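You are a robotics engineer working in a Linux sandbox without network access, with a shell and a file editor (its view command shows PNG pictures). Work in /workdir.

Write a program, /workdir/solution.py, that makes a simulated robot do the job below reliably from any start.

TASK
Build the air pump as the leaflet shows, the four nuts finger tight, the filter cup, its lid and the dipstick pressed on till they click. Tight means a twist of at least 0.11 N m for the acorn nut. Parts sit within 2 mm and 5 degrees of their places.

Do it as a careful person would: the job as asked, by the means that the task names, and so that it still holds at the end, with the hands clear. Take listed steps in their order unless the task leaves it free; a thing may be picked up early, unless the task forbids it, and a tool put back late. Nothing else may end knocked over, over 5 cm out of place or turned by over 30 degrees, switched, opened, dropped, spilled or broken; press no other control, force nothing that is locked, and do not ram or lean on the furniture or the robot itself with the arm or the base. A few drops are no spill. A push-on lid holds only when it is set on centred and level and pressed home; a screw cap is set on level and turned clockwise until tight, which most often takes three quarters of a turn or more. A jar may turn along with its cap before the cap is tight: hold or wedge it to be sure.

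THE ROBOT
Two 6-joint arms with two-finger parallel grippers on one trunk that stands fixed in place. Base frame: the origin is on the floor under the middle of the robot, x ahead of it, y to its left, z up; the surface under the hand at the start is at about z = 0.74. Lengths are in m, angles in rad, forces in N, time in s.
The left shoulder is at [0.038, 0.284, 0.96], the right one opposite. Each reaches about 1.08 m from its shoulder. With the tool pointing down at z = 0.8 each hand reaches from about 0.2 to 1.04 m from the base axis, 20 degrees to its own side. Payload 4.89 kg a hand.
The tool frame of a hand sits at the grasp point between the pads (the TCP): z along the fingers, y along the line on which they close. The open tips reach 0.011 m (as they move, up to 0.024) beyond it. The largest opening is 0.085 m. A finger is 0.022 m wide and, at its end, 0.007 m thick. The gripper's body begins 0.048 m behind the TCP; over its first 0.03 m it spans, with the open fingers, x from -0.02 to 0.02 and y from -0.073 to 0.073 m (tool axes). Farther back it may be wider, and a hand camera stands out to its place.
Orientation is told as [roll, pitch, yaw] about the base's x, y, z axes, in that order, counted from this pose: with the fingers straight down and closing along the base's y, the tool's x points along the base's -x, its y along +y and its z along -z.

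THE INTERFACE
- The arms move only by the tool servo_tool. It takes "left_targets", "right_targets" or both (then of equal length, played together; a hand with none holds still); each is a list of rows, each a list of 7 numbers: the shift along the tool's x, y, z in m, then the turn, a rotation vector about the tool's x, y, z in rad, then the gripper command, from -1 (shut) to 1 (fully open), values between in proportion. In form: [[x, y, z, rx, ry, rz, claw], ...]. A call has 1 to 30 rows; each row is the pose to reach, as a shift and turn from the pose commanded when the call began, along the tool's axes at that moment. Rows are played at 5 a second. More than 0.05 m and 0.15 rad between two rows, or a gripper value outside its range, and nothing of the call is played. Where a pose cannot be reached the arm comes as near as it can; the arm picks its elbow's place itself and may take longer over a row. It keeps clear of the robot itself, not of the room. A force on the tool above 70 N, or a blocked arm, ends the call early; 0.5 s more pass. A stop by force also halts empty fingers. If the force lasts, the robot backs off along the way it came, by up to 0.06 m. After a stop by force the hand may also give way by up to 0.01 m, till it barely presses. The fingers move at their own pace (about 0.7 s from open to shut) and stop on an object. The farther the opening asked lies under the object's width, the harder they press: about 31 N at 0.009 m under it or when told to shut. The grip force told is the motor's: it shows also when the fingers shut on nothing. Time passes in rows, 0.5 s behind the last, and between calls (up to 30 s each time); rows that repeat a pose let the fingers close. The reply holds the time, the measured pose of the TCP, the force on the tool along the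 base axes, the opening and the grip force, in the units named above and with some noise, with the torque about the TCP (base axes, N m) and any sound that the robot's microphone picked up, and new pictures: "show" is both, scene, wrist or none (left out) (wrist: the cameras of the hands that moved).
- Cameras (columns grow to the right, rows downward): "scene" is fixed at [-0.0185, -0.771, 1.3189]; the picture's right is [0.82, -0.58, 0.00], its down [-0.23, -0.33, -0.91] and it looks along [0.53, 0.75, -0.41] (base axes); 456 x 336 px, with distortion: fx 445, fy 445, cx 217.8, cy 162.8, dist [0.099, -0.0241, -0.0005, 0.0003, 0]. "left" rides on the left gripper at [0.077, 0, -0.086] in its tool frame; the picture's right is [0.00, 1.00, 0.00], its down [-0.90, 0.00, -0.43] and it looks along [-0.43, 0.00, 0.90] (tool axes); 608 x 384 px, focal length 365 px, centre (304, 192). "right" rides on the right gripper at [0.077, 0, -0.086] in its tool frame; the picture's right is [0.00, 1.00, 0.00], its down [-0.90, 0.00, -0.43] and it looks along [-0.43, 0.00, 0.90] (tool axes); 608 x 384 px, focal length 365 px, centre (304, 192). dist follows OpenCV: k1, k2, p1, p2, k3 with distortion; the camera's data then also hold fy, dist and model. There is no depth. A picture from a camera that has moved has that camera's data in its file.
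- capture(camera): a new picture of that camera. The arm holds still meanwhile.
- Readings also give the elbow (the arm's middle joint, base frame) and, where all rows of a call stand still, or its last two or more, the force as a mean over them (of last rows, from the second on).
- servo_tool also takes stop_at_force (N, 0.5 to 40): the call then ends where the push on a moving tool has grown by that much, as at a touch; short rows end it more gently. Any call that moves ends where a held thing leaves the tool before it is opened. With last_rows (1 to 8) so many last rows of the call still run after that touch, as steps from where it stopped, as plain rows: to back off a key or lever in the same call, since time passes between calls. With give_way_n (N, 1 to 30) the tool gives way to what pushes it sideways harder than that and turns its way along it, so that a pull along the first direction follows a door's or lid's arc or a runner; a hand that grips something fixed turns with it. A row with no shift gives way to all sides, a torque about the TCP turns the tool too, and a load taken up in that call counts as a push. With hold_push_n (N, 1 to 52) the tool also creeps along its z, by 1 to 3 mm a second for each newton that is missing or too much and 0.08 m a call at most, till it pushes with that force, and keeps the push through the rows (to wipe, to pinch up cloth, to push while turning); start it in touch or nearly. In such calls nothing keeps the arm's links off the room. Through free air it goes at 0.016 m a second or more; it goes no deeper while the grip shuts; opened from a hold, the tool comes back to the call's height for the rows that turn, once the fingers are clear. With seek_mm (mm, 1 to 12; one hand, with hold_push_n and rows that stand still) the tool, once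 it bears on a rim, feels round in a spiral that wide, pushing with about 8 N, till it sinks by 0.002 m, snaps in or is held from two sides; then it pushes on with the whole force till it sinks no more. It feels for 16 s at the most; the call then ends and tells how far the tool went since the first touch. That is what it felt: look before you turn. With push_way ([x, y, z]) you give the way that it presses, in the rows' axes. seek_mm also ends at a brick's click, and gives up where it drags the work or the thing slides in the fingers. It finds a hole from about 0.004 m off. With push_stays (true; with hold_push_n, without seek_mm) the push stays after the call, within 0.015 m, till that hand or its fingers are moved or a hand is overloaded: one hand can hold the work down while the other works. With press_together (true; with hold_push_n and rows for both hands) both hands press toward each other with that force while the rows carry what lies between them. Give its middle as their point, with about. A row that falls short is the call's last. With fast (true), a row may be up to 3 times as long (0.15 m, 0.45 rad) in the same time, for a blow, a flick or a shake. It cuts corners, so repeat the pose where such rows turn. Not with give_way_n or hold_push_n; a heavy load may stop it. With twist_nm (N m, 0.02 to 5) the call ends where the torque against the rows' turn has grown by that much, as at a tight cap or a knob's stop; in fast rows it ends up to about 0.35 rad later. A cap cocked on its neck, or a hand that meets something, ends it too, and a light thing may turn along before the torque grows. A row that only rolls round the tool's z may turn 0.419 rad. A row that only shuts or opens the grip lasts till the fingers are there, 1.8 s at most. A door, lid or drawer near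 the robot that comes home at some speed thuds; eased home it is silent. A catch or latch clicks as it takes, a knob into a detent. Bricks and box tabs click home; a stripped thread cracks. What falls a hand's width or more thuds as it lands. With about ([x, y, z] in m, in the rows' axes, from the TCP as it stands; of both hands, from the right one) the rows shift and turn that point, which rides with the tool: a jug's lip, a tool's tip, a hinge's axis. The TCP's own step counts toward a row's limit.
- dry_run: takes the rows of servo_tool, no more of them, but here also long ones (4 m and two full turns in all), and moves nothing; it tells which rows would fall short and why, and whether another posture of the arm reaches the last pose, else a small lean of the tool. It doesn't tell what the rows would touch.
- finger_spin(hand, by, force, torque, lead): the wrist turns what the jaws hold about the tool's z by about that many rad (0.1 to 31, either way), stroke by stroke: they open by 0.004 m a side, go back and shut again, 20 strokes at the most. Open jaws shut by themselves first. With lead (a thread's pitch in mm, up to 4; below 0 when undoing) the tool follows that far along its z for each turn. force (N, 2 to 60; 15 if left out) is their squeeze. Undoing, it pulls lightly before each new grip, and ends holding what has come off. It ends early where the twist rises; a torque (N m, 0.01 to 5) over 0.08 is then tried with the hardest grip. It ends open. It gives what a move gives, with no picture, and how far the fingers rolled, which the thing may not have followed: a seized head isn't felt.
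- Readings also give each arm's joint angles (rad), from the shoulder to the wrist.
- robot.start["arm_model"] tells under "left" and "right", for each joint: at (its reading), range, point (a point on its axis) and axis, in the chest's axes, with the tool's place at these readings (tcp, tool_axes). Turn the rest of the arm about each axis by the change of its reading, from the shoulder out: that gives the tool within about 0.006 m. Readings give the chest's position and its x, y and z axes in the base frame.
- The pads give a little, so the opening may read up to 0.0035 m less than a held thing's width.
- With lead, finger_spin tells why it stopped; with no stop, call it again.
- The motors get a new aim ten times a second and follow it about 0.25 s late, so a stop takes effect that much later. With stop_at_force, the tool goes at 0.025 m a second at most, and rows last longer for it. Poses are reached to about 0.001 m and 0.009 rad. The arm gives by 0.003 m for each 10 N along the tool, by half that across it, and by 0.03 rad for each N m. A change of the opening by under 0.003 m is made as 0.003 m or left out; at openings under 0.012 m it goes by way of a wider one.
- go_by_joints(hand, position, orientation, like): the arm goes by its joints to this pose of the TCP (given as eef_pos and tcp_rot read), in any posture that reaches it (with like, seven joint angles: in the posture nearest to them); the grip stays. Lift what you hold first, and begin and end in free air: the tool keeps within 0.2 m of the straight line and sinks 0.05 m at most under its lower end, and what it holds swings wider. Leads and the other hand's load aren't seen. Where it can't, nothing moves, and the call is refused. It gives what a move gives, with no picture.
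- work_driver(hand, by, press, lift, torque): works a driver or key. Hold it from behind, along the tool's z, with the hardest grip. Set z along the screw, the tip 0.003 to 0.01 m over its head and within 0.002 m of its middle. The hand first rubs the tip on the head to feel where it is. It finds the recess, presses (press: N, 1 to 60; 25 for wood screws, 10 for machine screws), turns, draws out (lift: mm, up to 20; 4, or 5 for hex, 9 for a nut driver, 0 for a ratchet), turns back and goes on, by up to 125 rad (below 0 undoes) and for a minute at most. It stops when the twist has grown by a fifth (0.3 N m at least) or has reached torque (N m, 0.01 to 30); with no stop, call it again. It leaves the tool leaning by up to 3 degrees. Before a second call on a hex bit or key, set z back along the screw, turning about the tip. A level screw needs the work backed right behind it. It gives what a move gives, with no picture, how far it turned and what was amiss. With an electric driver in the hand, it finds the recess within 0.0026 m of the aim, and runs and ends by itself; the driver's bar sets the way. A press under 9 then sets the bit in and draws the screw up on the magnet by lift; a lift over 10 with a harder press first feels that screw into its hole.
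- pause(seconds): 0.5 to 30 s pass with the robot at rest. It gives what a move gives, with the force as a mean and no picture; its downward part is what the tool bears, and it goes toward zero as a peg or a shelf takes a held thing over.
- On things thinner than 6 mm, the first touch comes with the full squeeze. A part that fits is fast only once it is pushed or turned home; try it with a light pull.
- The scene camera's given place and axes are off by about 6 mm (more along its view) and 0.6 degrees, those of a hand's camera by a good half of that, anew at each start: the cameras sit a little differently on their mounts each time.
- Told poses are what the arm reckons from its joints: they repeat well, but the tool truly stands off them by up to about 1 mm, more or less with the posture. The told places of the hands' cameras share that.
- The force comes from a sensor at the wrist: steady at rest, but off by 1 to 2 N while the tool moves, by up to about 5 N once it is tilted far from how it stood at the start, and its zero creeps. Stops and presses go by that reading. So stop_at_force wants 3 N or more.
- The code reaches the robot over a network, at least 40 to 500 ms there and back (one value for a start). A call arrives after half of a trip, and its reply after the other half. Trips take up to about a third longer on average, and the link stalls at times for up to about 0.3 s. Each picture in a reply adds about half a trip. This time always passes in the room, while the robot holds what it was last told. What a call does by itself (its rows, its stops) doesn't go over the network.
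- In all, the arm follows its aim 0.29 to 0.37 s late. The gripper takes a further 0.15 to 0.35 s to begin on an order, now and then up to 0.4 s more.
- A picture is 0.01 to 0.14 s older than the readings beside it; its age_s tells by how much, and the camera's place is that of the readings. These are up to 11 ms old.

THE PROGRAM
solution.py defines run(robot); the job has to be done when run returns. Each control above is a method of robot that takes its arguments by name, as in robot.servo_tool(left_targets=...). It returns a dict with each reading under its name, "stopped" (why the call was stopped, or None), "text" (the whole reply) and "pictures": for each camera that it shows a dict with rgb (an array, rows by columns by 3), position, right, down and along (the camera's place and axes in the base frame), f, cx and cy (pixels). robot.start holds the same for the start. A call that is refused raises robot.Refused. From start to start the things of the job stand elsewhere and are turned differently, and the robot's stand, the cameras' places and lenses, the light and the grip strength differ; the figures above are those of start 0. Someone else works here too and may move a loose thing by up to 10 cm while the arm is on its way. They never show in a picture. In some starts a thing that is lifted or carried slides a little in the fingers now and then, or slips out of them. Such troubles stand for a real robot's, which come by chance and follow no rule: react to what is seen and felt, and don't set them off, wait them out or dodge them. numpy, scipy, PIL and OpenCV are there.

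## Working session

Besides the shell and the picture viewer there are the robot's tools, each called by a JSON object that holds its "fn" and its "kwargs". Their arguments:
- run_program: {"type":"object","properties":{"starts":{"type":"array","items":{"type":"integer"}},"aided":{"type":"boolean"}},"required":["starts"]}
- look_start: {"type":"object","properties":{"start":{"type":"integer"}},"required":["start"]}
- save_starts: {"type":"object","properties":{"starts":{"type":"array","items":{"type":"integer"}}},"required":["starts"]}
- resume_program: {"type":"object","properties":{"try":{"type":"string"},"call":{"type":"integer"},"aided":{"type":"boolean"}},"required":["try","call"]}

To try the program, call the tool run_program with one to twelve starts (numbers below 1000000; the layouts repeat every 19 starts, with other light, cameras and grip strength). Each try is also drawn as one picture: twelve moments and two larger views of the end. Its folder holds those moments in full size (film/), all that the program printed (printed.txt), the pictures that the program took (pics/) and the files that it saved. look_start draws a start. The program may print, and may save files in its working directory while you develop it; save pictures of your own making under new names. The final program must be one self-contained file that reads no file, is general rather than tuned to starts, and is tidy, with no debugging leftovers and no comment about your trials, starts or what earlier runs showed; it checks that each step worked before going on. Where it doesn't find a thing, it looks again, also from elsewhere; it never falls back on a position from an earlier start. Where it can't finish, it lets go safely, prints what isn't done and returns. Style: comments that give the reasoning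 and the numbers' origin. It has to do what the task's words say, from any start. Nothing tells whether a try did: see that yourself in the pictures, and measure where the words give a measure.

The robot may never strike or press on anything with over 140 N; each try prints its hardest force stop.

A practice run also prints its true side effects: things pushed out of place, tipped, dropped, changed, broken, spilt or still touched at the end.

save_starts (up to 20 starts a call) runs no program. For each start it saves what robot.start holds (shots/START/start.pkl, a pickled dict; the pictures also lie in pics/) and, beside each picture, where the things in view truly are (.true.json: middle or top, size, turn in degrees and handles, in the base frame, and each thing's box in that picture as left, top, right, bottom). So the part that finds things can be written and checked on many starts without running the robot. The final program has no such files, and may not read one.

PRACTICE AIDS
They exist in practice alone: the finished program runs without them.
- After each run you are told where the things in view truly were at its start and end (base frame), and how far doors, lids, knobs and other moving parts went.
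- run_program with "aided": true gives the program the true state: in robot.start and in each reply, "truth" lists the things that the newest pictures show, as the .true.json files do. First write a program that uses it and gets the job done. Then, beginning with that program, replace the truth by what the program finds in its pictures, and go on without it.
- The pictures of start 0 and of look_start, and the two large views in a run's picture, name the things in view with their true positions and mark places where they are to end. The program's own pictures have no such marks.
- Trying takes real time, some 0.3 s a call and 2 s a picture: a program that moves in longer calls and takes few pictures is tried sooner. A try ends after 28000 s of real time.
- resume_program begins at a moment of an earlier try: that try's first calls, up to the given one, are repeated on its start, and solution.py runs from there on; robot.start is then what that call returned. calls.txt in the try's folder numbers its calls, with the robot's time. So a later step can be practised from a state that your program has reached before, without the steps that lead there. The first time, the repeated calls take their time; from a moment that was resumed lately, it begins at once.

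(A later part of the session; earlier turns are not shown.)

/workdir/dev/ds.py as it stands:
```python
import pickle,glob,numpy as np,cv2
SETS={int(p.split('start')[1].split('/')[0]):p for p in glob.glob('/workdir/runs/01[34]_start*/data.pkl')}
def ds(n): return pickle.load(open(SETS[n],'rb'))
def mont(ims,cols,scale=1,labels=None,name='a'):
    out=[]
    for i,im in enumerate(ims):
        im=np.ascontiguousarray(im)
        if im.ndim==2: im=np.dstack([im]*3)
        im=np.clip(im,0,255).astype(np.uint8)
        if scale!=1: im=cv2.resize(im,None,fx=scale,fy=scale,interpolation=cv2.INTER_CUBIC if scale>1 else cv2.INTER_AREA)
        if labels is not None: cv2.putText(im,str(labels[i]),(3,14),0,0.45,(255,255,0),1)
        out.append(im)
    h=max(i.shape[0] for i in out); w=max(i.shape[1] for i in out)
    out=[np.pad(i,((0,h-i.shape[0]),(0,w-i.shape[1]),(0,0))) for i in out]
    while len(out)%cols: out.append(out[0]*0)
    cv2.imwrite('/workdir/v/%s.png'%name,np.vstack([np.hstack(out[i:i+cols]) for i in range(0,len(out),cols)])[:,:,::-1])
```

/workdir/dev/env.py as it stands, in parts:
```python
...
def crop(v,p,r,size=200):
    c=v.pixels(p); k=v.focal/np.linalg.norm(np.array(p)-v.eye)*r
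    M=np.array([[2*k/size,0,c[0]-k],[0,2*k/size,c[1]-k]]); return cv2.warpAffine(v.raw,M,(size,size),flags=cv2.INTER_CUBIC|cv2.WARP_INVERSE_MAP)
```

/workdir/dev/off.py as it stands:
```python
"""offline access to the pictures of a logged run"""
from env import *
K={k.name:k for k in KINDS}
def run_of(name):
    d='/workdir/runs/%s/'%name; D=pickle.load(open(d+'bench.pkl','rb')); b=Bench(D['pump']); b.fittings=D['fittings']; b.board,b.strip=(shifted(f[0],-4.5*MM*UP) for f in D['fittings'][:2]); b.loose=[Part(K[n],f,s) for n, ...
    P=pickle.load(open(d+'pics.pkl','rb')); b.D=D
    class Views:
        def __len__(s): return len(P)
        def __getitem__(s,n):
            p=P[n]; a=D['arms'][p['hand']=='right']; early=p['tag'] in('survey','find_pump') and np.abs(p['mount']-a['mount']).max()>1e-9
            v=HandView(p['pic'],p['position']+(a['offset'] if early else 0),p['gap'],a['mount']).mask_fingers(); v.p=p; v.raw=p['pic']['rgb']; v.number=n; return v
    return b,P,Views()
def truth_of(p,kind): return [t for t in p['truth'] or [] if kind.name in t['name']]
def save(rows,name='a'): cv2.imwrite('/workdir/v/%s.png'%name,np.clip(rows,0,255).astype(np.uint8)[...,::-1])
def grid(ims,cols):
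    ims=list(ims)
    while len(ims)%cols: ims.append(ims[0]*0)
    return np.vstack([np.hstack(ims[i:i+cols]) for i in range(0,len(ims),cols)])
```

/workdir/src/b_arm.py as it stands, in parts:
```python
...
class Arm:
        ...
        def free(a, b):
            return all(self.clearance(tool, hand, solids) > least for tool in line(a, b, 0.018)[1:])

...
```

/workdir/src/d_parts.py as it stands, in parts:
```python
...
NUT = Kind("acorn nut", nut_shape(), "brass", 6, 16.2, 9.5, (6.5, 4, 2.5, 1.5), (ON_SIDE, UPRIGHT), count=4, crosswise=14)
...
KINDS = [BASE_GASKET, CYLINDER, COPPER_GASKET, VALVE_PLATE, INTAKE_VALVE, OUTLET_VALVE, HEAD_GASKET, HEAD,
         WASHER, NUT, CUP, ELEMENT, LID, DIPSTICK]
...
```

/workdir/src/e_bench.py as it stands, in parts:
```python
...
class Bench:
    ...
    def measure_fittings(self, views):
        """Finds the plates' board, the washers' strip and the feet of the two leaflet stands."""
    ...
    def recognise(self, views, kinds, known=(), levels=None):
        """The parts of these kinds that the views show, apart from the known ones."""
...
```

```bash
cd /workdir; for s in 154 156 160; do echo "== $s"; cat runs/027_start$s/log.txt | tail -3 | cut -c1-200; cat runs/027_start$s/printed.txt | head; ls runs/027_start$s/pics | wc -l; ls -la --time-style=full-iso runs/027_start$s | head -8; done; ls -la --time-style=full-iso runs/027_start153 runs/027_start168 runs/027_start169 | grep log.txt; dmesg 2>/dev/null | tail -5; cat /tmp/plan.out | cut -c1-170 | grep -v "acorn nut       bench" 
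```

```text
== 154
    7.0 find_pump [487.4  33.8 736.5] yaw-0 tilt0.0 [2.6s]
40
total 140
drwxr-xr-x  4 agent agent   4096 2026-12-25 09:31:33.071519699 +0000 .
drwxr-xr-x 88 agent agent   4096 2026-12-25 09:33:09.611515364 +0000 ..
drwxr-xr-x  2 agent agent   4096 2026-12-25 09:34:10.111512647 +0000 .link
-rw-r--r--  1 agent agent     59 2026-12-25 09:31:46.839519081 +0000 log.txt
drwxr-xr-x  2 agent agent   4096 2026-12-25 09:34:10.072110893 +0000 pics
-rw-r--r--  1 agent agent      0 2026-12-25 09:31:31.563392904 +0000 printed.txt
-rw-r--r--  1 agent agent 121286 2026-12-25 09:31:30.977096203 +0000 solution.py
== 156
    8.3 find_pump [436.8 -18.6 737.3] yaw-0 tilt0.0 [3.4s]
32
total 140
drwxr-xr-x  4 agent agent   4096 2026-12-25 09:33:13.475515190 +0000 .
drwxr-xr-x 88 agent agent   4096 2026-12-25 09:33:09.611515364 +0000 ..
drwxr-xr-x  2 agent agent   4096 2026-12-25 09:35:12.479509846 +0000 .link
-rw-r--r--  1 agent agent     59 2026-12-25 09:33:32.587514332 +0000 log.txt
drwxr-xr-x  2 agent agent   4096 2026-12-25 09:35:12.427171538 +0000 pics
-rw-r--r--  1 agent agent      0 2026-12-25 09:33:10.215515337 +0000 printed.txt
-rw-r--r--  1 agent agent 121286 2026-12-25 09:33:09.631876365 +0000 solution.py
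== 160
    9.0 find_pump [538.8  77.  744.5] yaw0 tilt0.0 [2.1s]
40
total 140
drwxr-xr-x  4 agent agent   4096 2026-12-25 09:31:32.343519732 +0000 .
drwxr-xr-x 88 agent agent   4096 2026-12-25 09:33:09.611515364 +0000 ..
drwxr-xr-x  2 agent agent   4096 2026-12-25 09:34:10.703512620 +0000 .link
-rw-r--r--  1 agent agent     58 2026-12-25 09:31:46.251519108 +0000 log.txt
drwxr-xr-x  2 agent agent   4096 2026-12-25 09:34:10.659512622 +0000 pics
-rw-r--r--  1 agent agent      0 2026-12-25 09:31:30.460262585 +0000 printed.txt
-rw-r--r--  1 agent agent 121286 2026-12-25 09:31:29.886046034 +0000 solution.py
-rw-r--r--  1 agent agent    32852 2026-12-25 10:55:33.387293344 +0000 log.txt
-rw-r--r--  1 agent agent     51467 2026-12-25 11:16:19.539237381 +0000 log.txt
-rw-r--r--  1 agent agent     40684 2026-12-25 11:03:42.439271382 +0000 log.txt
018_start10 [0.54 0.13]
  dipstick        seat  right  cost 5.6 open 32 ov16 pick [-114. -230.   10.] side-166 lean 45 place +0 side-179 lean 45 0.3s
  cpu 109 sim 633 transfers 25 rows/high [397 210]
018_start12 [0.79 0.23]
  NONE filter element [ 96. -40.  17.]
  NONE filter element [ 96. -40.  17.]
  NONE dipstick [ 86. -15.  10.]
  FAILED there is no way to grip the filter element where it lies
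  cpu 127 sim 582 transfers 25 rows/high [330 183]
018_start14 [ 0.44 -0.02]
  dipstick        seat  right  cost 5.8 open 32 ov16 pick [ -32. -415.   12.] side -53 lean 48 place +0 side-180 lean 45 0.8s
  cpu 115 sim 697 transfers 27 rows/high [469 244]
018_start15 [0.49 0.03]
  dipstick        seat  left   cost 5.6 open 32 ov16 pick [-147. -133.   10.] side -91 lean 45 place +0 side 180 lean 45 0.8s
  cpu 105 sim 651 transfers 27 rows/high [391 200]
023_start103 [0.54 0.08]
  dipstick        seat  right  cost 6.1 open 32 ov16 pick [ -91. -270.   10.] side -14 lean 45 place +0 side-165 lean 45 0.4s
  cpu 128 sim 638 transfers 27 rows/high [413 226]
023_start104 [ 0.44 -0.07]
  dipstick        seat  right  cost 8.4 open 26 ov19 pick [  54. -392.   12.] side  11 lean 59 place +2 side 180 lean 45 0.1s
  cpu 129 sim 606 transfers 25 rows/high [426 209]
023_start106 [ 0.44 -0.02]
  dipstick        seat  right  cost 5.4 open 32 ov16 pick [-140.  -75.   10.] side 135 lean 45 place +0 side-180 lean 45 0.7s
  cpu 152 sim 694 transfers 30 rows/high [402 202]
023_start111 [0.49 0.03]
  valve plate     seat  right  cost 5.2 open 85 ov10 pick [-39. 197.  21.] side 178 lean 16 place +3 side 180 lean  0 0.4s
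  dipstick        seat  right  cost 6.3 open 32 ov16 pick [ -50. -150.   10.] side 135 lean 45 place +0 side  -0 lean 45 1.1s
  cpu 116 sim 634 transfers 26 rows/high [441 260]
023_start112 [ 0.59 -0.02]
  copper gasket   seat  right  cost 5.4 open 85 ov18 pick [-36. 320.  21.] side-179 lean  5 place +12 side 180 lean 18 0.4s
  valve plate     seat  right  cost 5.0 open 85 ov23 pick [-36. 195.  23.] side-178 lean  3 place +12 side 180 lean 18 0.5s
  dipstick        seat  right  cost 6.0 open 32 ov16 pick [-110. -135.   10.] side 135 lean 45 place +0 side -15 lean 45 0.6s
  cpu 137 sim 653 transfers 29 rows/high [442 239]
023_start113 [0.44 0.08]
  dipstick        seat  right  cost 5.7 open 32 ov15 pick [ -95. -135.   10.] side 135 lean 54 place +0 side-165 lean 36 0.9s
  cpu 158 sim 727 transfers 28 rows/high [442 209]
024_start121 [0.69 0.03]
  dipstick        seat  right  cost 5.3 open 32 ov16 pick [ -50. -195.   10.] side  90 lean 45 place +0 side 165 lean 45 0.5s
  cpu 125 sim 622 transfers 26 rows/high [442 211]
024_start127 [ 0.59 -0.02]
  dipstick        seat  right  cost 5.4 open 32 ov16 pick [ -66. -189.   10.] side-152 lean 45 place +0 side 180 lean 45 0.4s
  cpu 105 sim 573 transfers 25 rows/high [390 224]
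025_start115 [ 0.44 -0.02]
  dipstick        seat  right  cost 6.4 open 32 ov16 pick [-110. -255.   10.] side  90 lean 45 place +0 side   0 lean 45 0.4s
  cpu 155 sim 671 transfers 28 rows/high [420 253]
026_start133 [0.54 0.08]
  dipstick        seat  right  cost 5.9 open 32 ov16 pick [-138. -137.   10.] side  64 lean 45 place +0 side 180 lean 45 0.5s
  cpu 130 sim 655 transfers 27 rows/high [410 209]
026_start135 [0.49 0.03]
  dipstick        seat  right  cost 6.3 open 32 ov16 pick [ -50. -150.   10.] side 135 lean 45 place +0 side  -0 lean 45 0.6s
  cpu 125 sim 629 transfers 26 rows/high [437 254]
026_start136 [0.59 0.03]
  valve plate     seat  right  cost 5.2 open 85 ov23 pick [-37. 191.  24.] side 175 lean  5 place +12 side 180 lean 18 0.4s
  dipstick        seat  right  cost 5.5 open 32 ov16 pick [-115. -330.   10.] side 174 lean 45 place +0 side 180 lean 45 0.2s
  cpu 126 sim 627 transfers 27 rows/high [388 209]
026_start137 [ 0.44 -0.02]
  dipstick        seat  right  cost 6.0 open 32 ov16 pick [ -50. -150.   11.] side 139 lean 50 place +0 side-180 lean 45 0.4s
  cpu 134 sim 625 transfers 28 rows/high [370 216]
026_start138 [0.49 0.08]
  dipstick        seat  right  cost 5.5 open 32 ov15 pick [-140. -105.   10.] side 135 lean 54 place +0 side 180 lean 36 0.9s
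  cpu 87 sim 614 transfers 25 rows/high [391 213]
026_start139 [0.59 0.03]
  copper gasket   seat  right  cost 5.8 open 85 ov18 pick [-36. 304.  21.] side 177 lean  4 place +12 side-180 lean 18 0.9s
  dipstick        seat  right  cost 6.2 open 32 ov16 pick [-167. -159.   10.] side 134 lean 45 place +0 side   0 lean 45 0.4s
  cpu 106 sim 630 transfers 26 rows/high [434 261]
```

```bash
cd /workdir; ls -la --time-style=full-iso runs/027_start154/.link | head; ls -la --time-style=full-iso runs/027_start154/pics | tail -3;  ls -la --time-style=full-iso runs/027_start153/pics | sed -n 40,50p; cd dev; export OMP_NUM_THREADS=1; cat > t44.py <<'E'
from off import *
import resource
print(resource.getrusage(0).ru_maxrss/1e3)
b,P,V=run_of('027_start153'); n=[i for i,p in enumerate(P) if p['tag']=='survey']; print(resource.getrusage(0).ru_maxrss/1e3, len(P))
vs=[V[i] for i in n]; print(len(vs),resource.getrusage(0).ru_maxrss/1e3)
b.loose=[]; t=time.process_time(); b.measure_fittings(vs); print(resource.getrusage(0).ru_maxrss/1e3,time.process_time()-t)
import cProfile,pstats
pr=cProfile.Profile(); pr.enable(); F=b.recognise(vs,KINDS); pr.disable(); print(resource.getrusage(0).ru_maxrss/1e3,time.process_time()-t)
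pstats.Stats(pr).sort_stats('cumtime').print_stats(22)
E
python3 t44.py | cut -c1-150; tail -1 ../runs/027_start1{53,68,69}/log.txt
```

```text
total 400
drwxr-xr-x 2 agent agent 4096 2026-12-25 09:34:10.111512647 +0000 .
drwxr-xr-x 4 agent agent 4096 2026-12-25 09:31:33.071519699 +0000 ..
-rw-r--r-- 1 agent agent 5433 1970-01-01 00:00:00.000000000 +0000 answer0
-rw-r--r-- 1 agent agent 3994 1970-01-01 00:00:00.000000000 +0000 answer1
-rw-r--r-- 1 agent agent 3988 1970-01-01 00:00:00.000000000 +0000 answer10
-rw-r--r-- 1 agent agent 3996 1970-01-01 00:00:00.000000000 +0000 answer11
-rw-r--r-- 1 agent agent 4165 1970-01-01 00:00:00.000000000 +0000 answer12
-rw-r--r-- 1 agent agent 4002 1970-01-01 00:00:00.000000000 +0000 answer13
-rw-r--r-- 1 agent agent 4179 1970-01-01 00:00:00.000000000 +0000 answer14
-rw-r--r-- 1 agent agent 263319 1970-01-01 00:00:00.000000000 +0000 052_right.png
-rw-r--r-- 1 agent agent    199 1970-01-01 00:00:00.000000000 +0000 055_right.json
-rw-r--r-- 1 agent agent 263640 1970-01-01 00:00:00.000000000 +0000 055_right.png
-rw-r--r-- 1 agent agent    200 1970-01-01 00:00:00.000000000 +0000 053_right.json
-rw-r--r-- 1 agent agent 282199 1970-01-01 00:00:00.000000000 +0000 053_right.png
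-rw-r--r-- 1 agent agent    191 1970-01-01 00:00:00.000000000 +0000 055_right.json
-rw-r--r-- 1 agent agent 268227 1970-01-01 00:00:00.000000000 +0000 055_right.png
-rw-r--r-- 1 agent agent    200 1970-01-01 00:00:00.000000000 +0000 060_right.json
-rw-r--r-- 1 agent agent 307877 1970-01-01 00:00:00.000000000 +0000 060_right.png
-rw-r--r-- 1 agent agent    201 1970-01-01 00:00:00.000000000 +0000 063_right.json
-rw-r--r-- 1 agent agent 287469 1970-01-01 00:00:00.000000000 +0000 063_right.png
-rw-r--r-- 1 agent agent    197 1970-01-01 00:00:00.000000000 +0000 073_right.json
-rw-r--r-- 1 agent agent 310395 1970-01-01 00:00:00.000000000 +0000 073_right.png
-rw-r--r-- 1 agent agent    196 1970-01-01 00:00:00.000000000 +0000 082_right.json
84.232
169.352 121
16 319.78
355.82 1.2126974910000001
521.816 15.730167196999998
         5124704 function calls (5121543 primitive calls) in 14.122 seconds

   Ordered by: cumulative time
   List reduced from 272 to 22 due to restriction <22>

   ncalls  tottime  percall  cumtime  percall filename:lineno(function)
        1    0.002    0.002   14.122   14.122 /workdir/src/e_bench.py:127(recognise)
      469    0.005    0.000    8.294    0.018 /workdir/src/e_bench.py:226(fitted)
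     5634    1.064    0.000    6.721    0.001 /workdir/src/c_vision.py:172(match)
       41    0.000    0.000    6.355    0.155 /workdir/src/e_bench.py:157(measure)
       43    0.002    0.000    6.323    0.147 /workdir/src/e_bench.py:234(locate)
      469    0.116    0.000    6.317    0.013 /workdir/src/c_vision.py:325(fit)
5722/2827    0.005    0.000    5.390    0.002 {built-in method builtins.max}
     5725    0.978    0.000    4.339    0.001 /workdir/src/c_vision.py:55(edges)
       37    0.004    0.000    3.474    0.094 /workdir/src/e_bench.py:173(by_face)
      168    0.000    0.000    3.332    0.020 /workdir/src/e_bench.py:255(<genexpr>)
      294    0.001    0.000    2.022    0.007 /workdir/src/e_bench.py:146(<genexpr>)
       75    0.011    0.000    1.986    0.026 /workdir/src/e_bench.py:191(by_colour)
      469    0.008    0.000    1.971    0.004 /workdir/src/e_bench.py:216(judge)
        4    0.006    0.002    1.766    0.442 /workdir/src/e_bench.py:13(__init__)
       71    0.003    0.000    1.721    0.024 /workdir/src/e_bench.py:236(grounded)
       91    0.006    0.000    1.660    0.018 /workdir/src/c_vision.py:208(scan)
        4    0.001    0.000    1.631    0.408 /workdir/src/e_bench.py:61(overhead)
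        4    0.328    0.082    1.630    0.407 /workdir/src/c_vision.py:286(overhead)
      148    0.021    0.000    1.516    0.010 {built-in method builtins.sum}
      273    0.005    0.000    1.496    0.005 /workdir/src/c_vision.py:221(<genexpr>)
      182    1.489    0.008    1.489    0.008 {filter2D}
   140117    1.407    0.000    1.407    0.000 {method 'reduce' of 'numpy.ufunc' objects}

tail: option used in invalid context -- 1
```

```bash
cd /workdir
for s in 153 168 169; do tail -n1 runs/027_start$s/log.txt; done; awk '/===== acorn nut/{f=1} /===== filter cup/{f=0} f' runs/027_start168/log.txt | grep -v "^.*settle left\|ease F" | cut -c1-210 | head -150
```

```text
 2246.6 end, cpu 241 calls 602 pics 121
 2932.5 end, cpu 273 calls 941 pics 171
 2427.1 end, cpu 279 calls 790 pics 152
  841.7 ===== acorn nut calls 285
  841.7 choose right  straight=False cost 8.4 open 28 pick [-139.5 -112.    27.1] side-40 lean36 place [-133.2 -153.8   21. ] side110 lean54 
  860.1 update #66 [-155.4  -97.3    7. ] yaw-128 tilt90.0 score 0.87 err[1.3 0.4 0.4] tilt90 
  860.1 choose right  straight=False cost 7.8 open 28 pick [-138.9 -110.3   27.1] side-38 lean36 place [-133.2 -153.8   21. ] side110 lean54 
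  868.4   ! update Mishap the acorn nut is not where it was
  882.6 grip ask 34.7 gap 34.8 force 0 
  884.1 recover ok 
  884.1 choose right  straight=False cost 7.6 open 28 pick [-199.1 -274.6   27.1] side115 lean36 place [-157.1 -270.4   21. ] side130 lean54 
  889.7 update #68 [-189.1 -293.2    7. ] yaw25 tilt90.0 score 0.80 err[ 0.7 -0.4  0.4] tilt90 
  889.7 choose right  straight=False cost 7.6 open 28 pick [-197.9 -274.2   27.1] side115 lean36 place [-157.1 -270.4   21. ] side130 lean54 
  900.5 update #69 [-188.8 -293.1    7. ] yaw25 tilt90.0 score 0.69 err[ 0.9 -0.3  0.4] tilt90 
  904.3 feel False by 13.3 -> [-197.8 -274.    27.4] F[ 0.5 -0.7  1.3] 
  906.1 grip ask 6.2 gap 15.9 force 29 
  915.7 in_fingers #70 moved(tool) [-0.  -0.1  0. ] rot [ 0.  -0.7  0. ] support 0.78 (was 0.75) err[-1.2  0.2 -0.9] tilt1 
  919.5 feel True by 20.0 -> [-156.1 -270.7   22.5] F[-0.8  1.7 -0.4] 
  921.7 grip ask 22.9 gap 23.2 force 0 
  923.5 put_down [-170. -255.    0.] yaw40 tilt0.0 
  923.5 choose right  straight=True cost 0.3 open 26 pick [-170.  -255.    27.5] side-140 lean0 place [ 19.5  31.  212.6] side-120 lean0 
  929.8 update #71 [-168.4 -255.9    0. ] yaw40 tilt0.0 score 0.76 err[ 0.6 -1.   0.3] tilt0 
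  929.8 choose right  straight=True cost 0.3 open 26 pick [-168.4 -255.9   27.5] side-140 lean0 place [ 19.5  31.  212.6] side-120 lean0 
  934.6 update #72 [-168.1 -255.8    0. ] yaw39 tilt0.0 score 0.74 err[ 0.8 -0.9  0.3] tilt0 
  938.5 feel False by 19.9 -> [-168.  -255.5   27.8] F[-0.7  0.3  0.5] 
  940.4 grip ask 4.0 gap 13.9 force 26 
  948.9 bring at [ 19.7  31.3 230.2] side-120 lean0 
  950.5 in_fingers #73 moved(tool) [ 0.4 -0.1 -1.7] rot [-0.  -1.8 -0. ] support 0.70 (was 0.44) err[-0.7  0.5  2.5] tilt0 
  954.0 feel True by 18.3 -> [ 19.7  32.7 221.3] F[-1.1 -0.2  0.3] 
  955.5 feel True by 11.6 -> [ 19.7  32.7 221.3] F[-0.8  0.6  0.7] 
  955.5 lower True lacking 10.1 goal over seat 0.0 
 1019.5 note right stopped=None heard=None rolled=18.85 at [ 19.5  32.1 218. ] gap 22.3 
 1081.0 note right stopped=None heard=None rolled=15.708 at [ 19.7  32.4 214.9] gap 22.3 
 1115.7 note right stopped=the twist at the wrist rose to the torque asked for heard=None rolled=3.159 at [ 19.5  32.3 214.7] gap 22.3 
 1117.0 screw_on True 
 1120.5 seen_on #74 off [-0.4  0.1  0.6] tilt 0.5 seat:err[-0.6 -0.1 -0.6] tilt0 
 1120.5 ===== acorn nut calls 338
 1120.5 choose right  straight=False cost 7.3 open 28 pick [ -61.3 -197.9   27.1] side108 lean36 place [ -56.9 -213.8   21. ] side70 lean54 
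 1127.9 update #75 [ -54.5 -216.9    7. ] yaw22 tilt90.0 score 0.85 err[  90.7 -103.8    0.4] tilt90 
 1127.9 choose right  straight=False cost 7.3 open 28 pick [ -62.3 -197.5   27.1] side112 lean36 place [ -56.9 -213.8   21. ] side70 lean54 
 1136.0   ! update Mishap the acorn nut is not where it was
 1150.0 grip ask 34.4 gap 34.5 force 0 
 1151.5 recover ok 
 1151.5 choose right  straight=False cost 2.3 open 28 pick [  61.4 -398.9   27.2] side163 lean9 place [ -47.7 -237.7   27.2] side-135 lean9 [1.3s]
 1158.8 update #77 [  47.9 -394.2    7. ] yaw-106 tilt90.0 score 0.85 err[0.4 0.9 0.4] tilt90 
 1158.8 choose right  straight=False cost 2.5 open 28 pick [  60.1 -397.8   27.2] side164 lean9 place [ -47.7 -237.7   27.2] side-135 lean9 [1.2s]
 1166.6 update #78 [  47.8 -394.3    7. ] yaw-107 tilt90.0 score 0.83 err[0.3 0.8 0.4] tilt90 
 1170.2 feel False by 14.4 -> [  59.9 -398.4   27.5] F[ 0.5 -0.1  0.2] 
 1171.9 grip ask 6.2 gap 15.9 force 26 
 1181.5 in_fingers #79 moved(tool) [ 0.1  0.1 -0.2] rot [ 0.  -0.9  0. ] support 0.81 (was 0.77) err[0.2 1.2 1.2] tilt92 
 1185.4 feel True by 20.0 -> [ -47.7 -237.9   27.5] F[ 0.5 -0.2  0.1] 
 1187.2 grip ask 22.9 gap 22.3 force 0 
 1188.5 put_down [ -56.7 -246.7    7. ] yaw-45 tilt90.0 
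 1188.5 choose right  straight=False cost 7.7 open 28 pick [ -41.9 -231.9   27.1] side45 lean36 place [ -50. -245.   21.] side90 lean54 
 1192.4 update #80 [ -56.5 -247.8    7. ] yaw-45 tilt90.0 score 0.83 err[0.5 0.1 0.4] tilt90 
 1192.4 choose right  straight=False cost 7.7 open 28 pick [ -41.7 -233.    27.1] side45 lean36 place [ -50. -245.   21.] side90 lean54 
 1204.2 update #81 [ -56.7 -247.6    7. ] yaw-45 tilt90.0 score 0.77 err[0.3 0.2 0.4] tilt90 
 1207.7 feel True by 13.3 -> [ -39.  -230.2   32.3] F[ 0.9 -0.9  2.1] 
 1210.9 grip ask 34.4 gap 34.5 force 0 
 1212.4 recover ok 
 1212.4 choose right  straight=False cost 8.4 open 28 pick [ -40.9 -232.    26.8] side-135 lean45 place [ -67.1 -215.1   22.2] side150 lean45 
 1218.3 update #82 [ -56.9 -247.3    7. ] yaw-45 tilt90.0 score 0.85 err[0.1 0.6 0.4] tilt90 
 1218.3 choose right  straight=False cost 8.4 open 28 pick [ -41.2 -231.7   26.8] side-135 lean45 place [ -67.1 -215.1   22.2] side150 lean45 
 1229.8 update #83 [ -56.8 -247.3    7. ] yaw-45 tilt90.0 score 0.83 err[0.2 0.7 0.4] tilt90 
 1234.6 feel False by 13.8 -> [ -40.9 -231.2   27.4] F[ 0.8 -1.3  1.8] 
 1236.3 grip ask 6.2 gap 15.9 force 25 
 1247.5 in_fingers #84 moved(tool) [-0.3  0.  -0. ] rot [ 0.   0.1 -0. ] support 0.38 (was 0.27) err[-1.8  2.5 -0.1] tilt3 
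 1254.5 feel True by 20.0 -> [ -67.8 -214.    37.9] F[ 0.2 -0.7  4.4] 
 1257.0 grip ask 22.9 gap 23.2 force 0 
 1258.4 put_down [ -50. -225.    0.] yaw-120 tilt0.0 
 1258.4 choose right  straight=True cost 0.2 open 26 pick [ -50.  -225.    27.5] side180 lean0 place [-19.5 -31.  212.6] side-180 lean0 
 1264.5   ! update Mishap the acorn nut is not where it was
 1278.5 grip ask 29.2 gap 29.3 force 0 
 1279.9 recover ok 
 1279.9 choose left  straight=False cost 8.4 open 28 pick [ -64.3 -192.7   27.1] side110 lean36 place [-163.1 -116.2   21. ] side-110 lean54 
 1300.5 update #86 [ -56.9 -212.9    7. ] yaw20 tilt90.0 score 0.73 err[-0.5  0.3  0.4] tilt90 
 1300.5 choose left  straight=False cost 7.8 open 28 pick [ -64.3 -193.2   27.1] side110 lean36 place [-163.1 -116.2   21. ] side-110 lean54 
 1308.0 update #87 [ -57.  -212.9    7. ] yaw20 tilt90.0 score 0.64 err[-0.5  0.4  0.4] tilt90 
 1315.5 feel False by 13.3 -> [ -64.1 -192.9   26.8] F[-1.1  2.9 -0.4] 
 1317.2 grip ask 6.2 gap 15.9 force 29 
 1329.1 in_fingers #88 moved(tool) [0.4 0.  0. ] rot [ 0.  -0.1  0. ] support 0.76 (was 0.65) err[0.3 0.6 0.7] tilt0 
 1335.6 feel True by 20.0 -> [-163.3 -116.    22.8] F[-2.7  1.  -2.3] 
 1338.0 grip ask 22.9 gap 23.2 force 0 
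 1339.3 put_down [-170. -135.    0.] yaw160 tilt0.0 
 1339.3 choose left  straight=True cost 0.3 open 26 pick [-170.  -135.    27.5] side100 lean0 place [-19.5 -31.  212.6] side120 lean0 
 1344.8 update #89 [-170.  -134.9    0. ] yaw-20 tilt0.0 score 0.77 err[-0.1 -0.1  0.3] tilt0 
 1344.8 choose left  straight=True cost 0.3 open 26 pick [-170.  -134.9   27.5] side100 lean0 place [-19.5 -31.  212.6] side120 lean0 
 1353.6 update #90 [-170.2 -134.8    0. ] yaw-21 tilt0.0 score 0.78 err[-0.3  0.   0.3] tilt0 
 1357.4 feel False by 19.9 -> [-170.4 -134.6   27.1] F[-0.8  0.7  0.4] 
 1359.4 grip ask 4.0 gap 13.9 force 27 
 1366.9 bring at [-19.6 -30.9 229.6] side120 lean0 
 1368.4 in_fingers #91 moved(tool) [-0.1 -0.1 -0.1] rot [-0.   0.6 -0. ] support 0.71 (was 0.65) err[-39.8 -62.4  16.8] tilt0 
 1372.0 feel True by 19.0 -> [-19.9 -31.  220.5] F[-1.1  0.7  0.7] 
 1372.0 lower True lacking 8.3 goal over seat 0.0 
 1435.2 note left stopped=None heard=None rolled=17.802 at [-20.5 -30.9 217.9] gap 22.3 
 1497.4 note left stopped=None heard=None rolled=15.708 at [-19.2 -31.2 215.3] gap 22.3 
 1532.3 note left stopped=the twist at the wrist rose to the torque asked for heard=None rolled=3.979 at [-19.4 -31.2 214.9] gap 22.3 
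 1534.3 screw_on True 
 1538.0 seen_on #92 off [-0.4  0.2  1. ] tilt 0.6 seat:err[-39.6 -62.1  -0.6] tilt0 
 1538.0 ===== acorn nut calls 453
 1538.0 choose right  straight=False cost 8.1 open 28 pick [ -77.9 -223.9   27.1] side176 lean36 place [ -65. -230.   21.] side90 lean54 
 1555.3 update #93 [ -56. -225.    7.] yaw86 tilt90.0 score 0.80 err[1.  0.5 0.4] tilt90 
 1555.3 choose right  straight=False cost 7.5 open 28 pick [ -77.  -223.7   27.1] side176 lean36 place [ -65. -230.   21.] side90 lean54 
 1562.7 update #94 [ -59.2 -224.8    7. ] yaw85 tilt90.0 score 0.54 err[-2.1  0.9  0.4] tilt90 
 1569.0 feel False by 13.3 -> [ -80.3 -223.2   27.2] F[ 0.6 -0.2 -0.2] 
 1570.9 note right stopped=stopped in row 1 (right hand): the held thing left the tool; the commanded pose is now the measured one heard=None rolled=None at [ -80.  -223.4   26.7] gap 6.1 
 1570.9 grip ask 6.2 gap 6.1 force 0 
 1584.3 grip ask 12.1 gap 11.9 force 0 
 1585.8 recover ok 
 1585.8 choose right  straight=False cost 7.8 open 28 pick [ -83.4 -222.8   24. ] side-5 lean54 place [ -59.2 -225.9   24.3] side-70 lean36 
 1591.4   ! update Mishap the acorn nut is not where it was
 1605.0 grip ask 17.9 gap 18.0 force 0 
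 1606.5 recover ok 
 1606.5 choose right  straight=False cost 7.9 open 28 pick [ -66.9 -226.4   24. ] side-0 lean54 place [ -35.3 -233.5   24.3] side-30 lean36 
 1610.7 update #96 [ -42.7 -226.4    7. ] yaw90 tilt90.0 score 0.86 err[-0.7  0.5  0.4] tilt90 
 1610.7 choose right  straight=False cost 7.9 open 28 pick [ -67.1 -226.4   24. ] side-0 lean54 place [ -35.3 -233.5   24.3] side-30 lean36 
 1634.8 grip ask 34.1 gap 33.9 force 0 
 1636.3 recover ok 
 1636.3 choose right  straight=False cost 9.9 open 28 pick [ -63.7 -226.4   27.1] side180 lean36 place [ -50. -245.   21.] side90 lean54 
 1641.6 update #97 [ -41.5 -226.2    7. ] yaw90 tilt90.0 score 0.87 err[0.5 0.6 0.4] tilt90 
 1641.6 choose right  straight=False cost 9.9 open 28 pick [ -62.4 -226.3   27.1] side-180 lean36 place [ -50. -245.   21.] side90 lean54 
 1651.0 update #98 [ -44.6 -226.2    7. ] yaw90 tilt90.0 score 0.56 err[-2.6  0.6  0.4] tilt90 
 1654.6 feel False by 13.3 -> [ -66.  -226.4   26.5] F[ 0.2 -0.3 -0.5] 
 1657.1 grip ask 6.2 gap 10.7 force 15 
 1658.1 note right stopped=stopped in row 1 (right hand): the held thing left the tool; the commanded pose is now the measured one heard=None rolled=None at [ -65.3 -226.4   33. ] gap 5.5 
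 1671.1 grip ask 11.5 gap 11.6 force 0 
 1672.6 recover ok 
 1672.6 trace from [ -64.1 -226.3   26.9]
 1678.3 recognise #[99] acorn nut [ -31.4 -227.5    7. ] yaw90 tilt90.0 0.84 err[-0.4 -0.6  0.4] tilt90 
 1678.3 trace False 
 1678.3 choose right  straight=False cost 9.9 open 28 pick [ -52.3 -227.4   27.1] side180 lean36 place [ -50. -230.   21.] side90 lean54 
 1682.6 update #100 [ -31.2 -227.3    7. ] yaw90 tilt90.0 score 0.85 err[-0.2 -0.4  0.4] tilt90 
 1682.6 choose right  straight=False cost 9.9 open 28 pick [ -52.1 -227.3   27.1] side-180 lean36 place [ -50. -230.   21.] side90 lean54 
 1688.8 update #101 [ -31.2 -227.3    7. ] yaw90 tilt90.0 score 0.64 err[-0.2 -0.3  0.4] tilt90 
 1692.4 feel False by 13.3 -> [ -52.  -227.4   26.7] F[ 0.1 -0.3 -0.3] 
 1694.7 note right stopped=stopped in row 1 (right hand): the held thing left the tool; the commanded pose is now the measured one heard=None rolled=None at [ -53.  -227.1   28.6] gap 5.2 
 1694.7 grip ask 6.2 gap 5.2 force 0 
 1707.3 grip ask 11.2 gap 10.7 force 0 
 1709.0 recover ok 
 1709.0 choose right  straight=False cost 10.3 open 28 pick [ -55.5 -227.1   24. ] side-0 lean54 place [ -35.3 -218.5   24.3] side-30 lean36 
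 1714.6 update #102 [ -18.4 -227.7    7. ] yaw90 tilt90.0 score 0.87 err[-0.4  0.2  0.4] tilt90 
 1714.6 choose right  straight=False cost 10.3 open 28 pick [ -42.7 -227.7   24. ] side-0 lean54 place [ -35.3 -218.5   24.3] side-30 lean36 
 1738.1 grip ask 34.1 gap 33.9 force 0 
 1739.7 recover ok 
 1739.7 choose right  straight=False cost 12.2 open 28 pick [ -39.4 -227.7   27.1] side180 lean36 place [ -50. -230.   21.] side90 lean54 
 1744.8 update #103 [ -17.6 -227.5    7. ] yaw90 tilt90.0 score 0.87 err[0.4 0.4 0.4] tilt90 
 1744.8 choose right  straight=False cost 12.2 open 28 pick [ -38.5 -227.4   27.1] side180 lean36 place [ -50. -230.   21.] side90 lean54 
 1754.4 update #104 [ -20.8 -227.5    7. ] yaw90 tilt90.0 score 0.54 err[-2.8  0.5  0.4] tilt90 
 1758.0 feel False by 13.3 -> [ -41.3 -227.    27.2] F[ 0.2 -0.5 -0.3] 
 1760.9 note right stopped=stopped in row 1 (right hand): the held thing left the tool; the commanded pose is now the measured one heard=None rolled=None at [ -42.8 -227.5   28.8] gap 10.7 
 1760.9 grip ask 6.2 gap 10.7 force 0 
 1771.9   ! put_down Mishap the acorn nut has slipped out of the fingers
 1775.3 grip ask 12.1 gap 11.9 force 0 
```

```bash
cd /workdir; awk '$1>1775' runs/027_start168/log.txt | grep -v "settle left\|ease F\|choose" | cut -c1-190 | head -120; head -c 1500 runs/027_start168/calls.txt; cat dev/env.py
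```

```text
 1775.3 grip ask 12.1 gap 11.9 force 0 
 1776.8 recover ok 
 1776.8 trace from [ -50.  -231.5   37.3]
 1781.5 recognise #[106] acorn nut [ -10.6 -227.7    7. ] yaw91 tilt90.0 0.87 err[-0.6  0.   0.4] tilt90 
 1781.5 trace False 
 1786.9 update #107 [ -10.3 -227.4    7. ] yaw91 tilt90.0 score 0.86 err[-0.3  0.3  0.4] tilt90 
 1793.4 update #108 [ -10.4 -227.4    7. ] yaw91 tilt90.0 score 0.72 err[-0.4  0.4  0.4] tilt90 
 1797.1 feel False by 13.3 -> [ -31.8 -227.7   26.8] F[ 0.  -0.2 -0.2] 
 1799.3 note right stopped=stopped in row 1 (right hand): the held thing left the tool; the commanded pose is now the measured one heard=None rolled=None at [ -31.6 -227.8   27. ] gap 2.3 
 1799.3 grip ask 6.2 gap 2.3 force 0 
 1802.3 grip ask 11.2 gap 11.3 force 0 
 1803.8 recover ok 
 1809.3 update #109 [   3.3 -227.6    7. ] yaw92 tilt90.0 score 0.86 err[-0.7  0.   0.4] tilt90 
 1815.3 update #110 [   2.7 -227.6    7. ] yaw91 tilt90.0 score 0.66 err[-1.3  0.1  0.4] tilt90 
 1819.0 feel False by 13.3 -> [ -18.2 -228.3   26.9] F[ 0.1 -0.7 -0.4] 
 1820.9 note right stopped=stopped in row 1 (right hand): the held thing left the tool; the commanded pose is now the measured one heard=None rolled=None at [ -17.5 -227.7   26. ] gap 6.4 
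 1820.9 grip ask 6.2 gap 6.4 force 0 
 1824.2 grip ask 12.4 gap 12.5 force 0 
 1825.7 recover ok 
 1831.3 update #111 [  16.3 -227.2    7. ] yaw91 tilt90.0 score 0.84 err[-0.7  0.6  0.4] tilt90 
 1842.7 update #112 [  16.5 -226.9    7. ] yaw91 tilt90.0 score 0.76 err[-0.5  0.7  0.4] tilt90 
 1847.6 feel False by 13.8 -> [  -5.9 -228.1   26.8] F[ 0.1  0.  -1. ] 
 1849.3 grip ask 6.2 gap 14.5 force 18 
 1850.5 note right stopped=stopped in row 1 (right hand): the held thing left the tool; the commanded pose is now the measured one heard=None rolled=None at [  -5.5 -227.4   51.2] gap 2.3 
 1853.8 grip ask 12.1 gap 11.9 force 0 
 1855.3 recover ok 
 1855.3 trace from [  -5.4 -227.8   51.4]
 1859.6 recognise #[113] acorn nut [  21.5 -227.8    7. ] yaw90 tilt90.0 0.74 err[1.5 0.1 0.4] tilt90 
 1859.6 trace False 
 1864.7 update #114 [  21.2 -227.7    7. ] yaw90 tilt90.0 score 0.75 err[1.2 0.2 0.4] tilt90 
 1871.4 update #115 [  20.  -227.5    7. ] yaw90 tilt90.0 score 0.72 err[-0.   0.4  0.4] tilt90 
 1876.3 feel False by 14.2 -> [  -5.2 -227.7   24.4] F[ 0.3 -0.3 -0.3] 
 1878.2 grip ask 6.2 gap 15.9 force 27 
 1888.7 in_fingers #116 moved(tool) [-0.4 -0.2 -0.1] rot [-0.  -0.4 -0. ] support 0.74 (was 0.61) err[ 1.  -0.7  0.6] tilt1 
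 1892.6 feel True by 20.0 -> [ -34.3 -188.7   25.5] F[ 0.3  0.3 -0.4] 
 1894.3 grip ask 22.9 gap 23.2 force 0 
 1895.6 put_down [ -50. -180.    0.] yaw60 tilt0.0 
 1900.3 update #117 [ -50.8 -179.2    0. ] yaw1 tilt0.0 score 0.72 err[1.2 0.7 0.3] tilt0 
 1906.3 update #118 [ -50.8 -179.2    0. ] yaw-0 tilt0.0 score 0.77 err[1.1 0.7 0.3] tilt0 
 1910.1 feel False by 19.9 -> [ -50.5 -179.    27.5] F[ 0.  -0.5 -0.3] 
 1911.8 grip ask 4.0 gap 13.9 force 26 
 1916.9 bring at [ 19.7 -30.7 230. ] side-120 lean0 
 1918.4 in_fingers #119 moved(tool) [ 0.   0.  -0.1] rot [-0.   0.6 -0. ] support 0.74 (was 0.72) err[0.3 0.9 1.1] tilt0 
 1922.0 feel True by 18.9 -> [ 19.2 -30.2 221.3] F[ 0.2 -0.7  0.2] 
 1922.0 lower True lacking 8.6 goal over seat 0.0 
 1985.3 note right stopped=None heard=None rolled=18.85 at [ 19.  -30.1 217.5] gap 22.3 
 2046.3 note right stopped=None heard=None rolled=15.708 at [ 19.  -30.3 215.1] gap 22.3 
 2080.8 note right stopped=the twist at the wrist rose to the torque asked for heard=None rolled=3.526 at [ 19.4 -29.9 215. ] gap 22.3 
 2082.1 screw_on True 
 2085.6 seen_on #120 off [-0.1 -0.1  0.3] tilt 0.5 seat:err[-0.6 -0.1 -0.6] tilt0 
 2085.6 ===== acorn nut calls 638
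 2098.0 recognise #[121, 122] acorn nut [-155.3  -98.9    7. ] yaw-129 tilt90.0 0.71 err[ 1.3 -1.3  0.4] tilt90 
 2103.7 update #123 [-155.8  -98.     7. ] yaw-128 tilt90.0 score 0.82 err[ 1.  -0.3  0.4] tilt90 
 2111.3 update #124 [-155.7  -98.1    7. ] yaw-128 tilt90.0 score 0.71 err[ 1.  -0.4  0.4] tilt90 
 2114.9 feel False by 13.3 -> [-139.2 -110.4   27.2] F[-0.1 -0.1 -1.3] 
 2116.8 grip ask 6.2 gap 15.9 force 25 
 2119.9 note right stopped=stopped in row 5 (right hand): the held thing left the tool; the commanded pose is now the measured one heard=None rolled=None at [-139.8 -111.1  131.7] gap 6.4 
 2119.9   ! put_down Mishap the right hand was stopped: stopped in row 5 (right hand): the held thing left the tool; the commanded pose is now the measured one
 2123.1 grip ask 12.4 gap 12.5 force 0 
 2124.6 recover ok 
 2124.6 trace from [-139.8 -111.1  131.6]
 2130.1 recognise #[125] acorn nut [ -87.7 -126.8    7. ] yaw83 tilt90.0 0.83 err[0.3 1.2 0.4] tilt90 
 2130.1 trace False 
 2135.1 update #126 [ -87.6 -126.8    7. ] yaw83 tilt90.0 score 0.85 err[0.5 1.2 0.4] tilt90 
 2145.2 update #127 [ -89.5 -126.5    7. ] yaw83 tilt90.0 score 0.62 err[-1.5  1.6  0.4] tilt90 
 2148.8 feel False by 13.3 -> [-110.1 -123.4   27.1] F[ 0.8 -0.9 -0.3] 
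 2150.7 note right stopped=stopped in row 1 (right hand): the held thing left the tool; the commanded pose is now the measured one heard=None rolled=None at [-110.4 -123.8   26.9] gap 5.5 
 2150.7 grip ask 6.2 gap 5.5 force 0 
 2153.9 grip ask 12.1 gap 11.9 force 0 
 2155.4 recover ok 
 2160.9   ! update Mishap the acorn nut is not where it was
 2164.7 grip ask 17.9 gap 18.0 force 0 
 2166.2 recover ok 
 2170.3 update #129 [ -73.8 -125.6    7. ] yaw89 tilt90.0 score 0.85 err[-0.9  0.4  0.4] tilt90 
 2184.5 update #130 [ -73.9 -125.2    7. ] yaw91 tilt90.0 score 0.71 err[-0.9  0.6  0.4] tilt90 
 2186.2   ! settle Mishap the right hand fell short
 2189.4 grip ask 34.1 gap 33.9 force 0 
 2190.9 recover ok 
 2196.1 update #131 [ -72.8 -125.6    7. ] yaw89 tilt90.0 score 0.85 err[0.2 0.4 0.4] tilt90 
 2206.9 update #132 [ -74.6 -125.5    7. ] yaw89 tilt90.0 score 0.57 err[-1.6  0.6  0.4] tilt90 
 2214.5 feel False by 13.3 -> [ -95.5 -125.2   27.1] F[ 0.4 -0.6 -0.5] 
 2217.0 grip ask 6.2 gap 4.1 force 6 
 2220.0 note right stopped=stopped in row 1 (right hand): the held thing left the tool; the commanded pose is now the measured one heard=None rolled=None at [ -96.3 -125.5   29.9] gap 2.9 
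 2223.2 grip ask 12.4 gap 12.5 force 0 
 2224.7 recover ok 
 2231.0 update #133 [ -65.6 -126.6    7. ] yaw89 tilt90.0 score 0.88 err[-0.6  0.5  0.4] tilt90 
 2245.1 update #134 [ -65.6 -126.3    7. ] yaw90 tilt90.0 score 0.67 err[-0.7  0.6  0.4] tilt90 
 2246.8   ! settle Mishap the right hand fell short
 2250.0 grip ask 28.3 gap 28.4 force 0 
 2251.6 recover ok 
 2256.6 update #135 [ -64.4 -126.6    7. ] yaw89 tilt90.0 score 0.84 err[0.6 0.5 0.4] tilt90 
 2262.4 update #136 [ -65.4 -126.5    7. ] yaw88 tilt90.0 score 0.58 err[-0.4  0.8  0.4] tilt90 
 2264.2   ! settle Mishap the right hand fell short
 2267.4 grip ask 28.3 gap 28.4 force 0 
 2268.9 recover ok 
 2276.1 update #137 [ -64.3 -126.5    7. ] yaw89 tilt90.0 score 0.86 err[0.7 0.7 0.4] tilt90 
 2288.4 update #138 [ -64.8 -126.4    7. ] yaw89 tilt90.0 score 0.72 err[0.2 0.7 0.4] tilt90 
 2292.0 feel False by 14.0 -> [ -79.  -125.9   27.2] F[-0.3 -0.7 -0.3] 
 2293.8 grip ask 6.2 gap 15.9 force 24 
 2300.8 in_fingers #139 moved(tool) [ 0.4 -0.  -0. ] rot [ 0.   0.2 -0. ] support 0.79 (was 0.71) err[-0.   1.1 -0.3] tilt90 
 2304.7 feel True by 20.0 -> [ -94.6 -160.8   27.1] F[ 0.1 -0.1  0.5] 
 2306.4 grip ask 22.9 gap 23.2 force 0 
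 2307.7 put_down [ -95.  -174.5    7. ] yaw0 tilt90.0 
 2311.7 update #140 [ -94.9 -175.2    7. ] yaw0 tilt90.0 score 0.80 err[-0.   0.7  0.4] tilt90 
 2317.8 update #141 [ -94.6 -175.1    7. ] yaw1 tilt90.0 score 0.71 err[0.1 0.7 0.4] tilt90 
 2325.3 feel False by 13.3 -> [ -95.6 -153.6   26.7] F[ 1.2 -2.   1.2] 
 2327.2 grip ask 6.2 gap 15.9 force 27 
 2337.0 in_fingers #142 moved(tool) [-0.2 -0.1  0. ] rot [ 0.  -0.6  0. ] support 0.69 (was 0.65) err[-0.3  0.9 -1.9] tilt1 
 2340.8 feel True by 20.0 -> [ -95.  -184.6   20.9] F[-0.4  1.6 -1.7] 
 2343.2 grip ask 22.9 gap 23.2 force 0 
 2344.5 put_down [ -95. -165.    0.] yaw0 tilt0.0 
 2349.4 update #143 [ -94.  -165.1    0. ] yaw-1 tilt0.0 score 0.77 err[-0.1  0.8  0.3] tilt0 
 2354.4 update #144 [ -93.6 -164.9    0. ] yaw-1 tilt0.0 score 0.72 err[0.3 0.9 0.3] tilt0 
 2358.3 feel False by 19.9 -> [ -93.8 -165.1   27.8] F[-0.2 -0.1 -0.4] 
 2360.0 grip ask 4.0 gap 13.9 force 27 
 2367.6 bring at [-19.6  31.  230.4] side180 lean0 
 2369.1 in_fingers #145 moved(tool) [-0.3 -0.  -0. ] rot [-0.  -0.7 -0. ] support 0.64 (was 0.57) err[-0.6  0.6  1. ] tilt0 
 2372.5 feel True by 19.1 -> [-20.3  32.  221.7] F[-2.   2.3 -1.7] 
 2372.5 lower True lacking 8.6 goal over seat 0.0 
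 2435.7 note right stopped=None heard=None rolled=17.628 at [-19.2  32.6 219. ] gap 22.3 
1 4.7 s servo_tool
2 7.6 s servo_tool
3 8.9 s servo_tool
4 14.3 s servo_tool
5 15.6 s servo_tool
6 20.2 s servo_tool
7 21.6 s servo_tool
8 25.5 s servo_tool
9 26.9 s servo_tool
10 32.1 s servo_tool
11 34.1 s servo_tool
12 35.4 s servo_tool
13 44.6 s servo_tool
14 45.9 s servo_tool
15 49.2 s servo_tool
16 50.5 s servo_tool
17 56.1 s servo_tool
18 60.1 s servo_tool
19 61.5 s servo_tool
20 64.4 s servo_tool
21 65.7 s servo_tool
22 70.7 s servo_tool
23 76.0 s servo_tool
24 79.1 s servo_tool
25 80.5 s servo_tool
26 84.9 s servo_tool
27 86.3 s servo_tool
28 90.7 s servo_tool
29 92.0 s servo_tool
30 97.3 s servo_tool
31 99.4 s servo_tool
32 100.8 s servo_tool
33 104.2 s servo_tool
34 106.4 s servo_tool
35 111.8 s servo_tool
36 113.9 s servo_tool
37 121.8 s servo_tool
38 124.0 s servo_tool
39 128.1 s servo_tool
40 129.9 s servo_tool
41 165.0 s servo_tool
42 167.4 s servo_tool
43 169.0 s servo_tool
44 176.1 s servo_tool
45 178.2 s servo_tool
46 180.0 s servo_tool
47 182.1 s servo_tool
48 184.1 s servo_tool
49 185.4 s servo_tool
50 190.5 s servo_tool
51 194.3 s servo_tool
52 195.9 s servo_tool
53 197.9 s servo_tool
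54 203.9 s servo_tool
55 205.7 s servo_tool
56 207.0 s servo_tool
57 210.1 s servo_tool
58 211.7 s servo_tool
59 216.8 s servo_tool
60 218.4 s servo_tool
61 226.8 s servo_tool
62 228.4 s servo_tool
63 230.4 s servo_tool
64 233.6 s servo_tool
65 235.4 s servo_tool
66 236.8 s servo_tool
67 242.4 s servo_tool
68 246.2 s servo_tool
69 248.4 s servo_tool
70 250.6 s servo_tool
71 import sys,glob,time,pickle; sys.path.insert(0,'/workdir/dev')
from ds import *
for _p in sorted(glob.glob('/workdir/src/*.py')): exec(compile(open(_p).read(),_p,'exec'))
np.set_printoptions(precision=2,suppress=True,linewidth=160)
def overlay(view,items,scale=3,box=None,raw=None):
    im=np.clip(view.rgb if raw is None else raw,0,255).astype(np.uint8)
    px=[view.pixels(s.edges(view,f,2.5)[0]) for s,f in items]
    if box is None:
        a=np.vstack(px); lo=np.maximum(a.min(0)-10,0).astype(int); hi=np.minimum(a.max(0)+10,(608,384)).astype(int)
    elif box=='all': lo,hi=np.array([0,0]),np.array([608,384])
    else:
        c=np.vstack(px).mean(0); lo=np.clip(c-box/2,0,(608-box,384-box)).astype(int); hi=lo+box
    im=cv2.resize(im[lo[1]:hi[1],lo[0]:hi[0]],None,fx=scale,fy=scale,interpolation=cv2.INTER_CUBIC)
    for p in px:
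        for u,v in (p-lo+0.5)*scale-0.5: cv2.circle(im,(int(round(u*8)),int(round(v*8))),8,(255,0,255),-1,cv2.LINE_AA,3)
    return im
def score(shape,sights,sig=1.0):
    a=b=0
    for v,f in sights:
        _,_,off,dis=v.match(shape,f,max(sig,1.0),3.0); a+=(dis*np.exp(-.5*(off/sig)**2)).sum(); b+=len(off)
    return a/b
def tune(build,par,sights,step,sig,keys=None):
    for k in keys or list(par):
        s=lambda d: score(build({**par,k:par[k]+d}),sights,sig)
        a,b,c=s(-step),s(0),s(step)
        d=np.clip(0.5*(c-a)/max(2*b-a-c,1e-9),-1.5,1.5)*step
        par[k]=round(par[k]+d,2)
    return par
def views(n,pred=lambda d:True):
    cal=pickle.load(open('/workdir/dev/cal.pkl','rb')); D=ds(n); out=[]
    for d in D['data']:
        if pred(d) and (n,d['hand']) in cal:
            f,m=cal[n,d['hand']]; v=HandView(d['pic'],d['tool'][:3,3],d['gap'],m).mask_fingers(); v.hand=d['hand']; v.raw=d['pic']['rgb']; v.d=d; v.pump=f; v.n=n; v.off=f[:3,3]-D['origin']; out.append(v)
    return out
def crop(v,p,r,size=200):
    c=v.pixels(p); k=v.focal/np.linalg.norm(np.array(p)-v.eye)*r
    M=np.array([[2*k/size,0,c[0]-k],[0,2*k/size,c[1]-k]]); return cv2.warpAffine(v.raw,M,(size,size),flags=cv2.INTER_CUBIC|cv2.WARP_INVERSE_MAP)
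```

```bash
cd /workdir/dev; cat > t45.py <<'E'
from off import *
b,P,V=run_of('027_start168'); ims=[]
for n in (66,67,75,76,85,93,94,95,97,98,101,104,108,127,128,130,132,134):
    v=V[n]; T=truth_of(P[n],NUT); c=min(T,key=lambda t:np.linalg.norm(np.array(t['centre'])-v.tool[:3,3]))
    im=crop(v,np.array(c['centre']),.035,200); m=v.raw.copy(); v.raw=(v.free[...,None]*np.ones(3)*255).astype(np.uint8); k=crop(v,np.array(c['centre']),.035,200); im[...,0]=np.where(k[...,0]<128,im[...,0]//2+70,im[...,0])
    cv2.putText(im,'%d %s'%(n,P[n]['tag']),(2,12),0,.45,(255,255,0),1); ims.append(im)
save(grid(ims,6))
E
python3 t45.py
```

```text
(no output)
```

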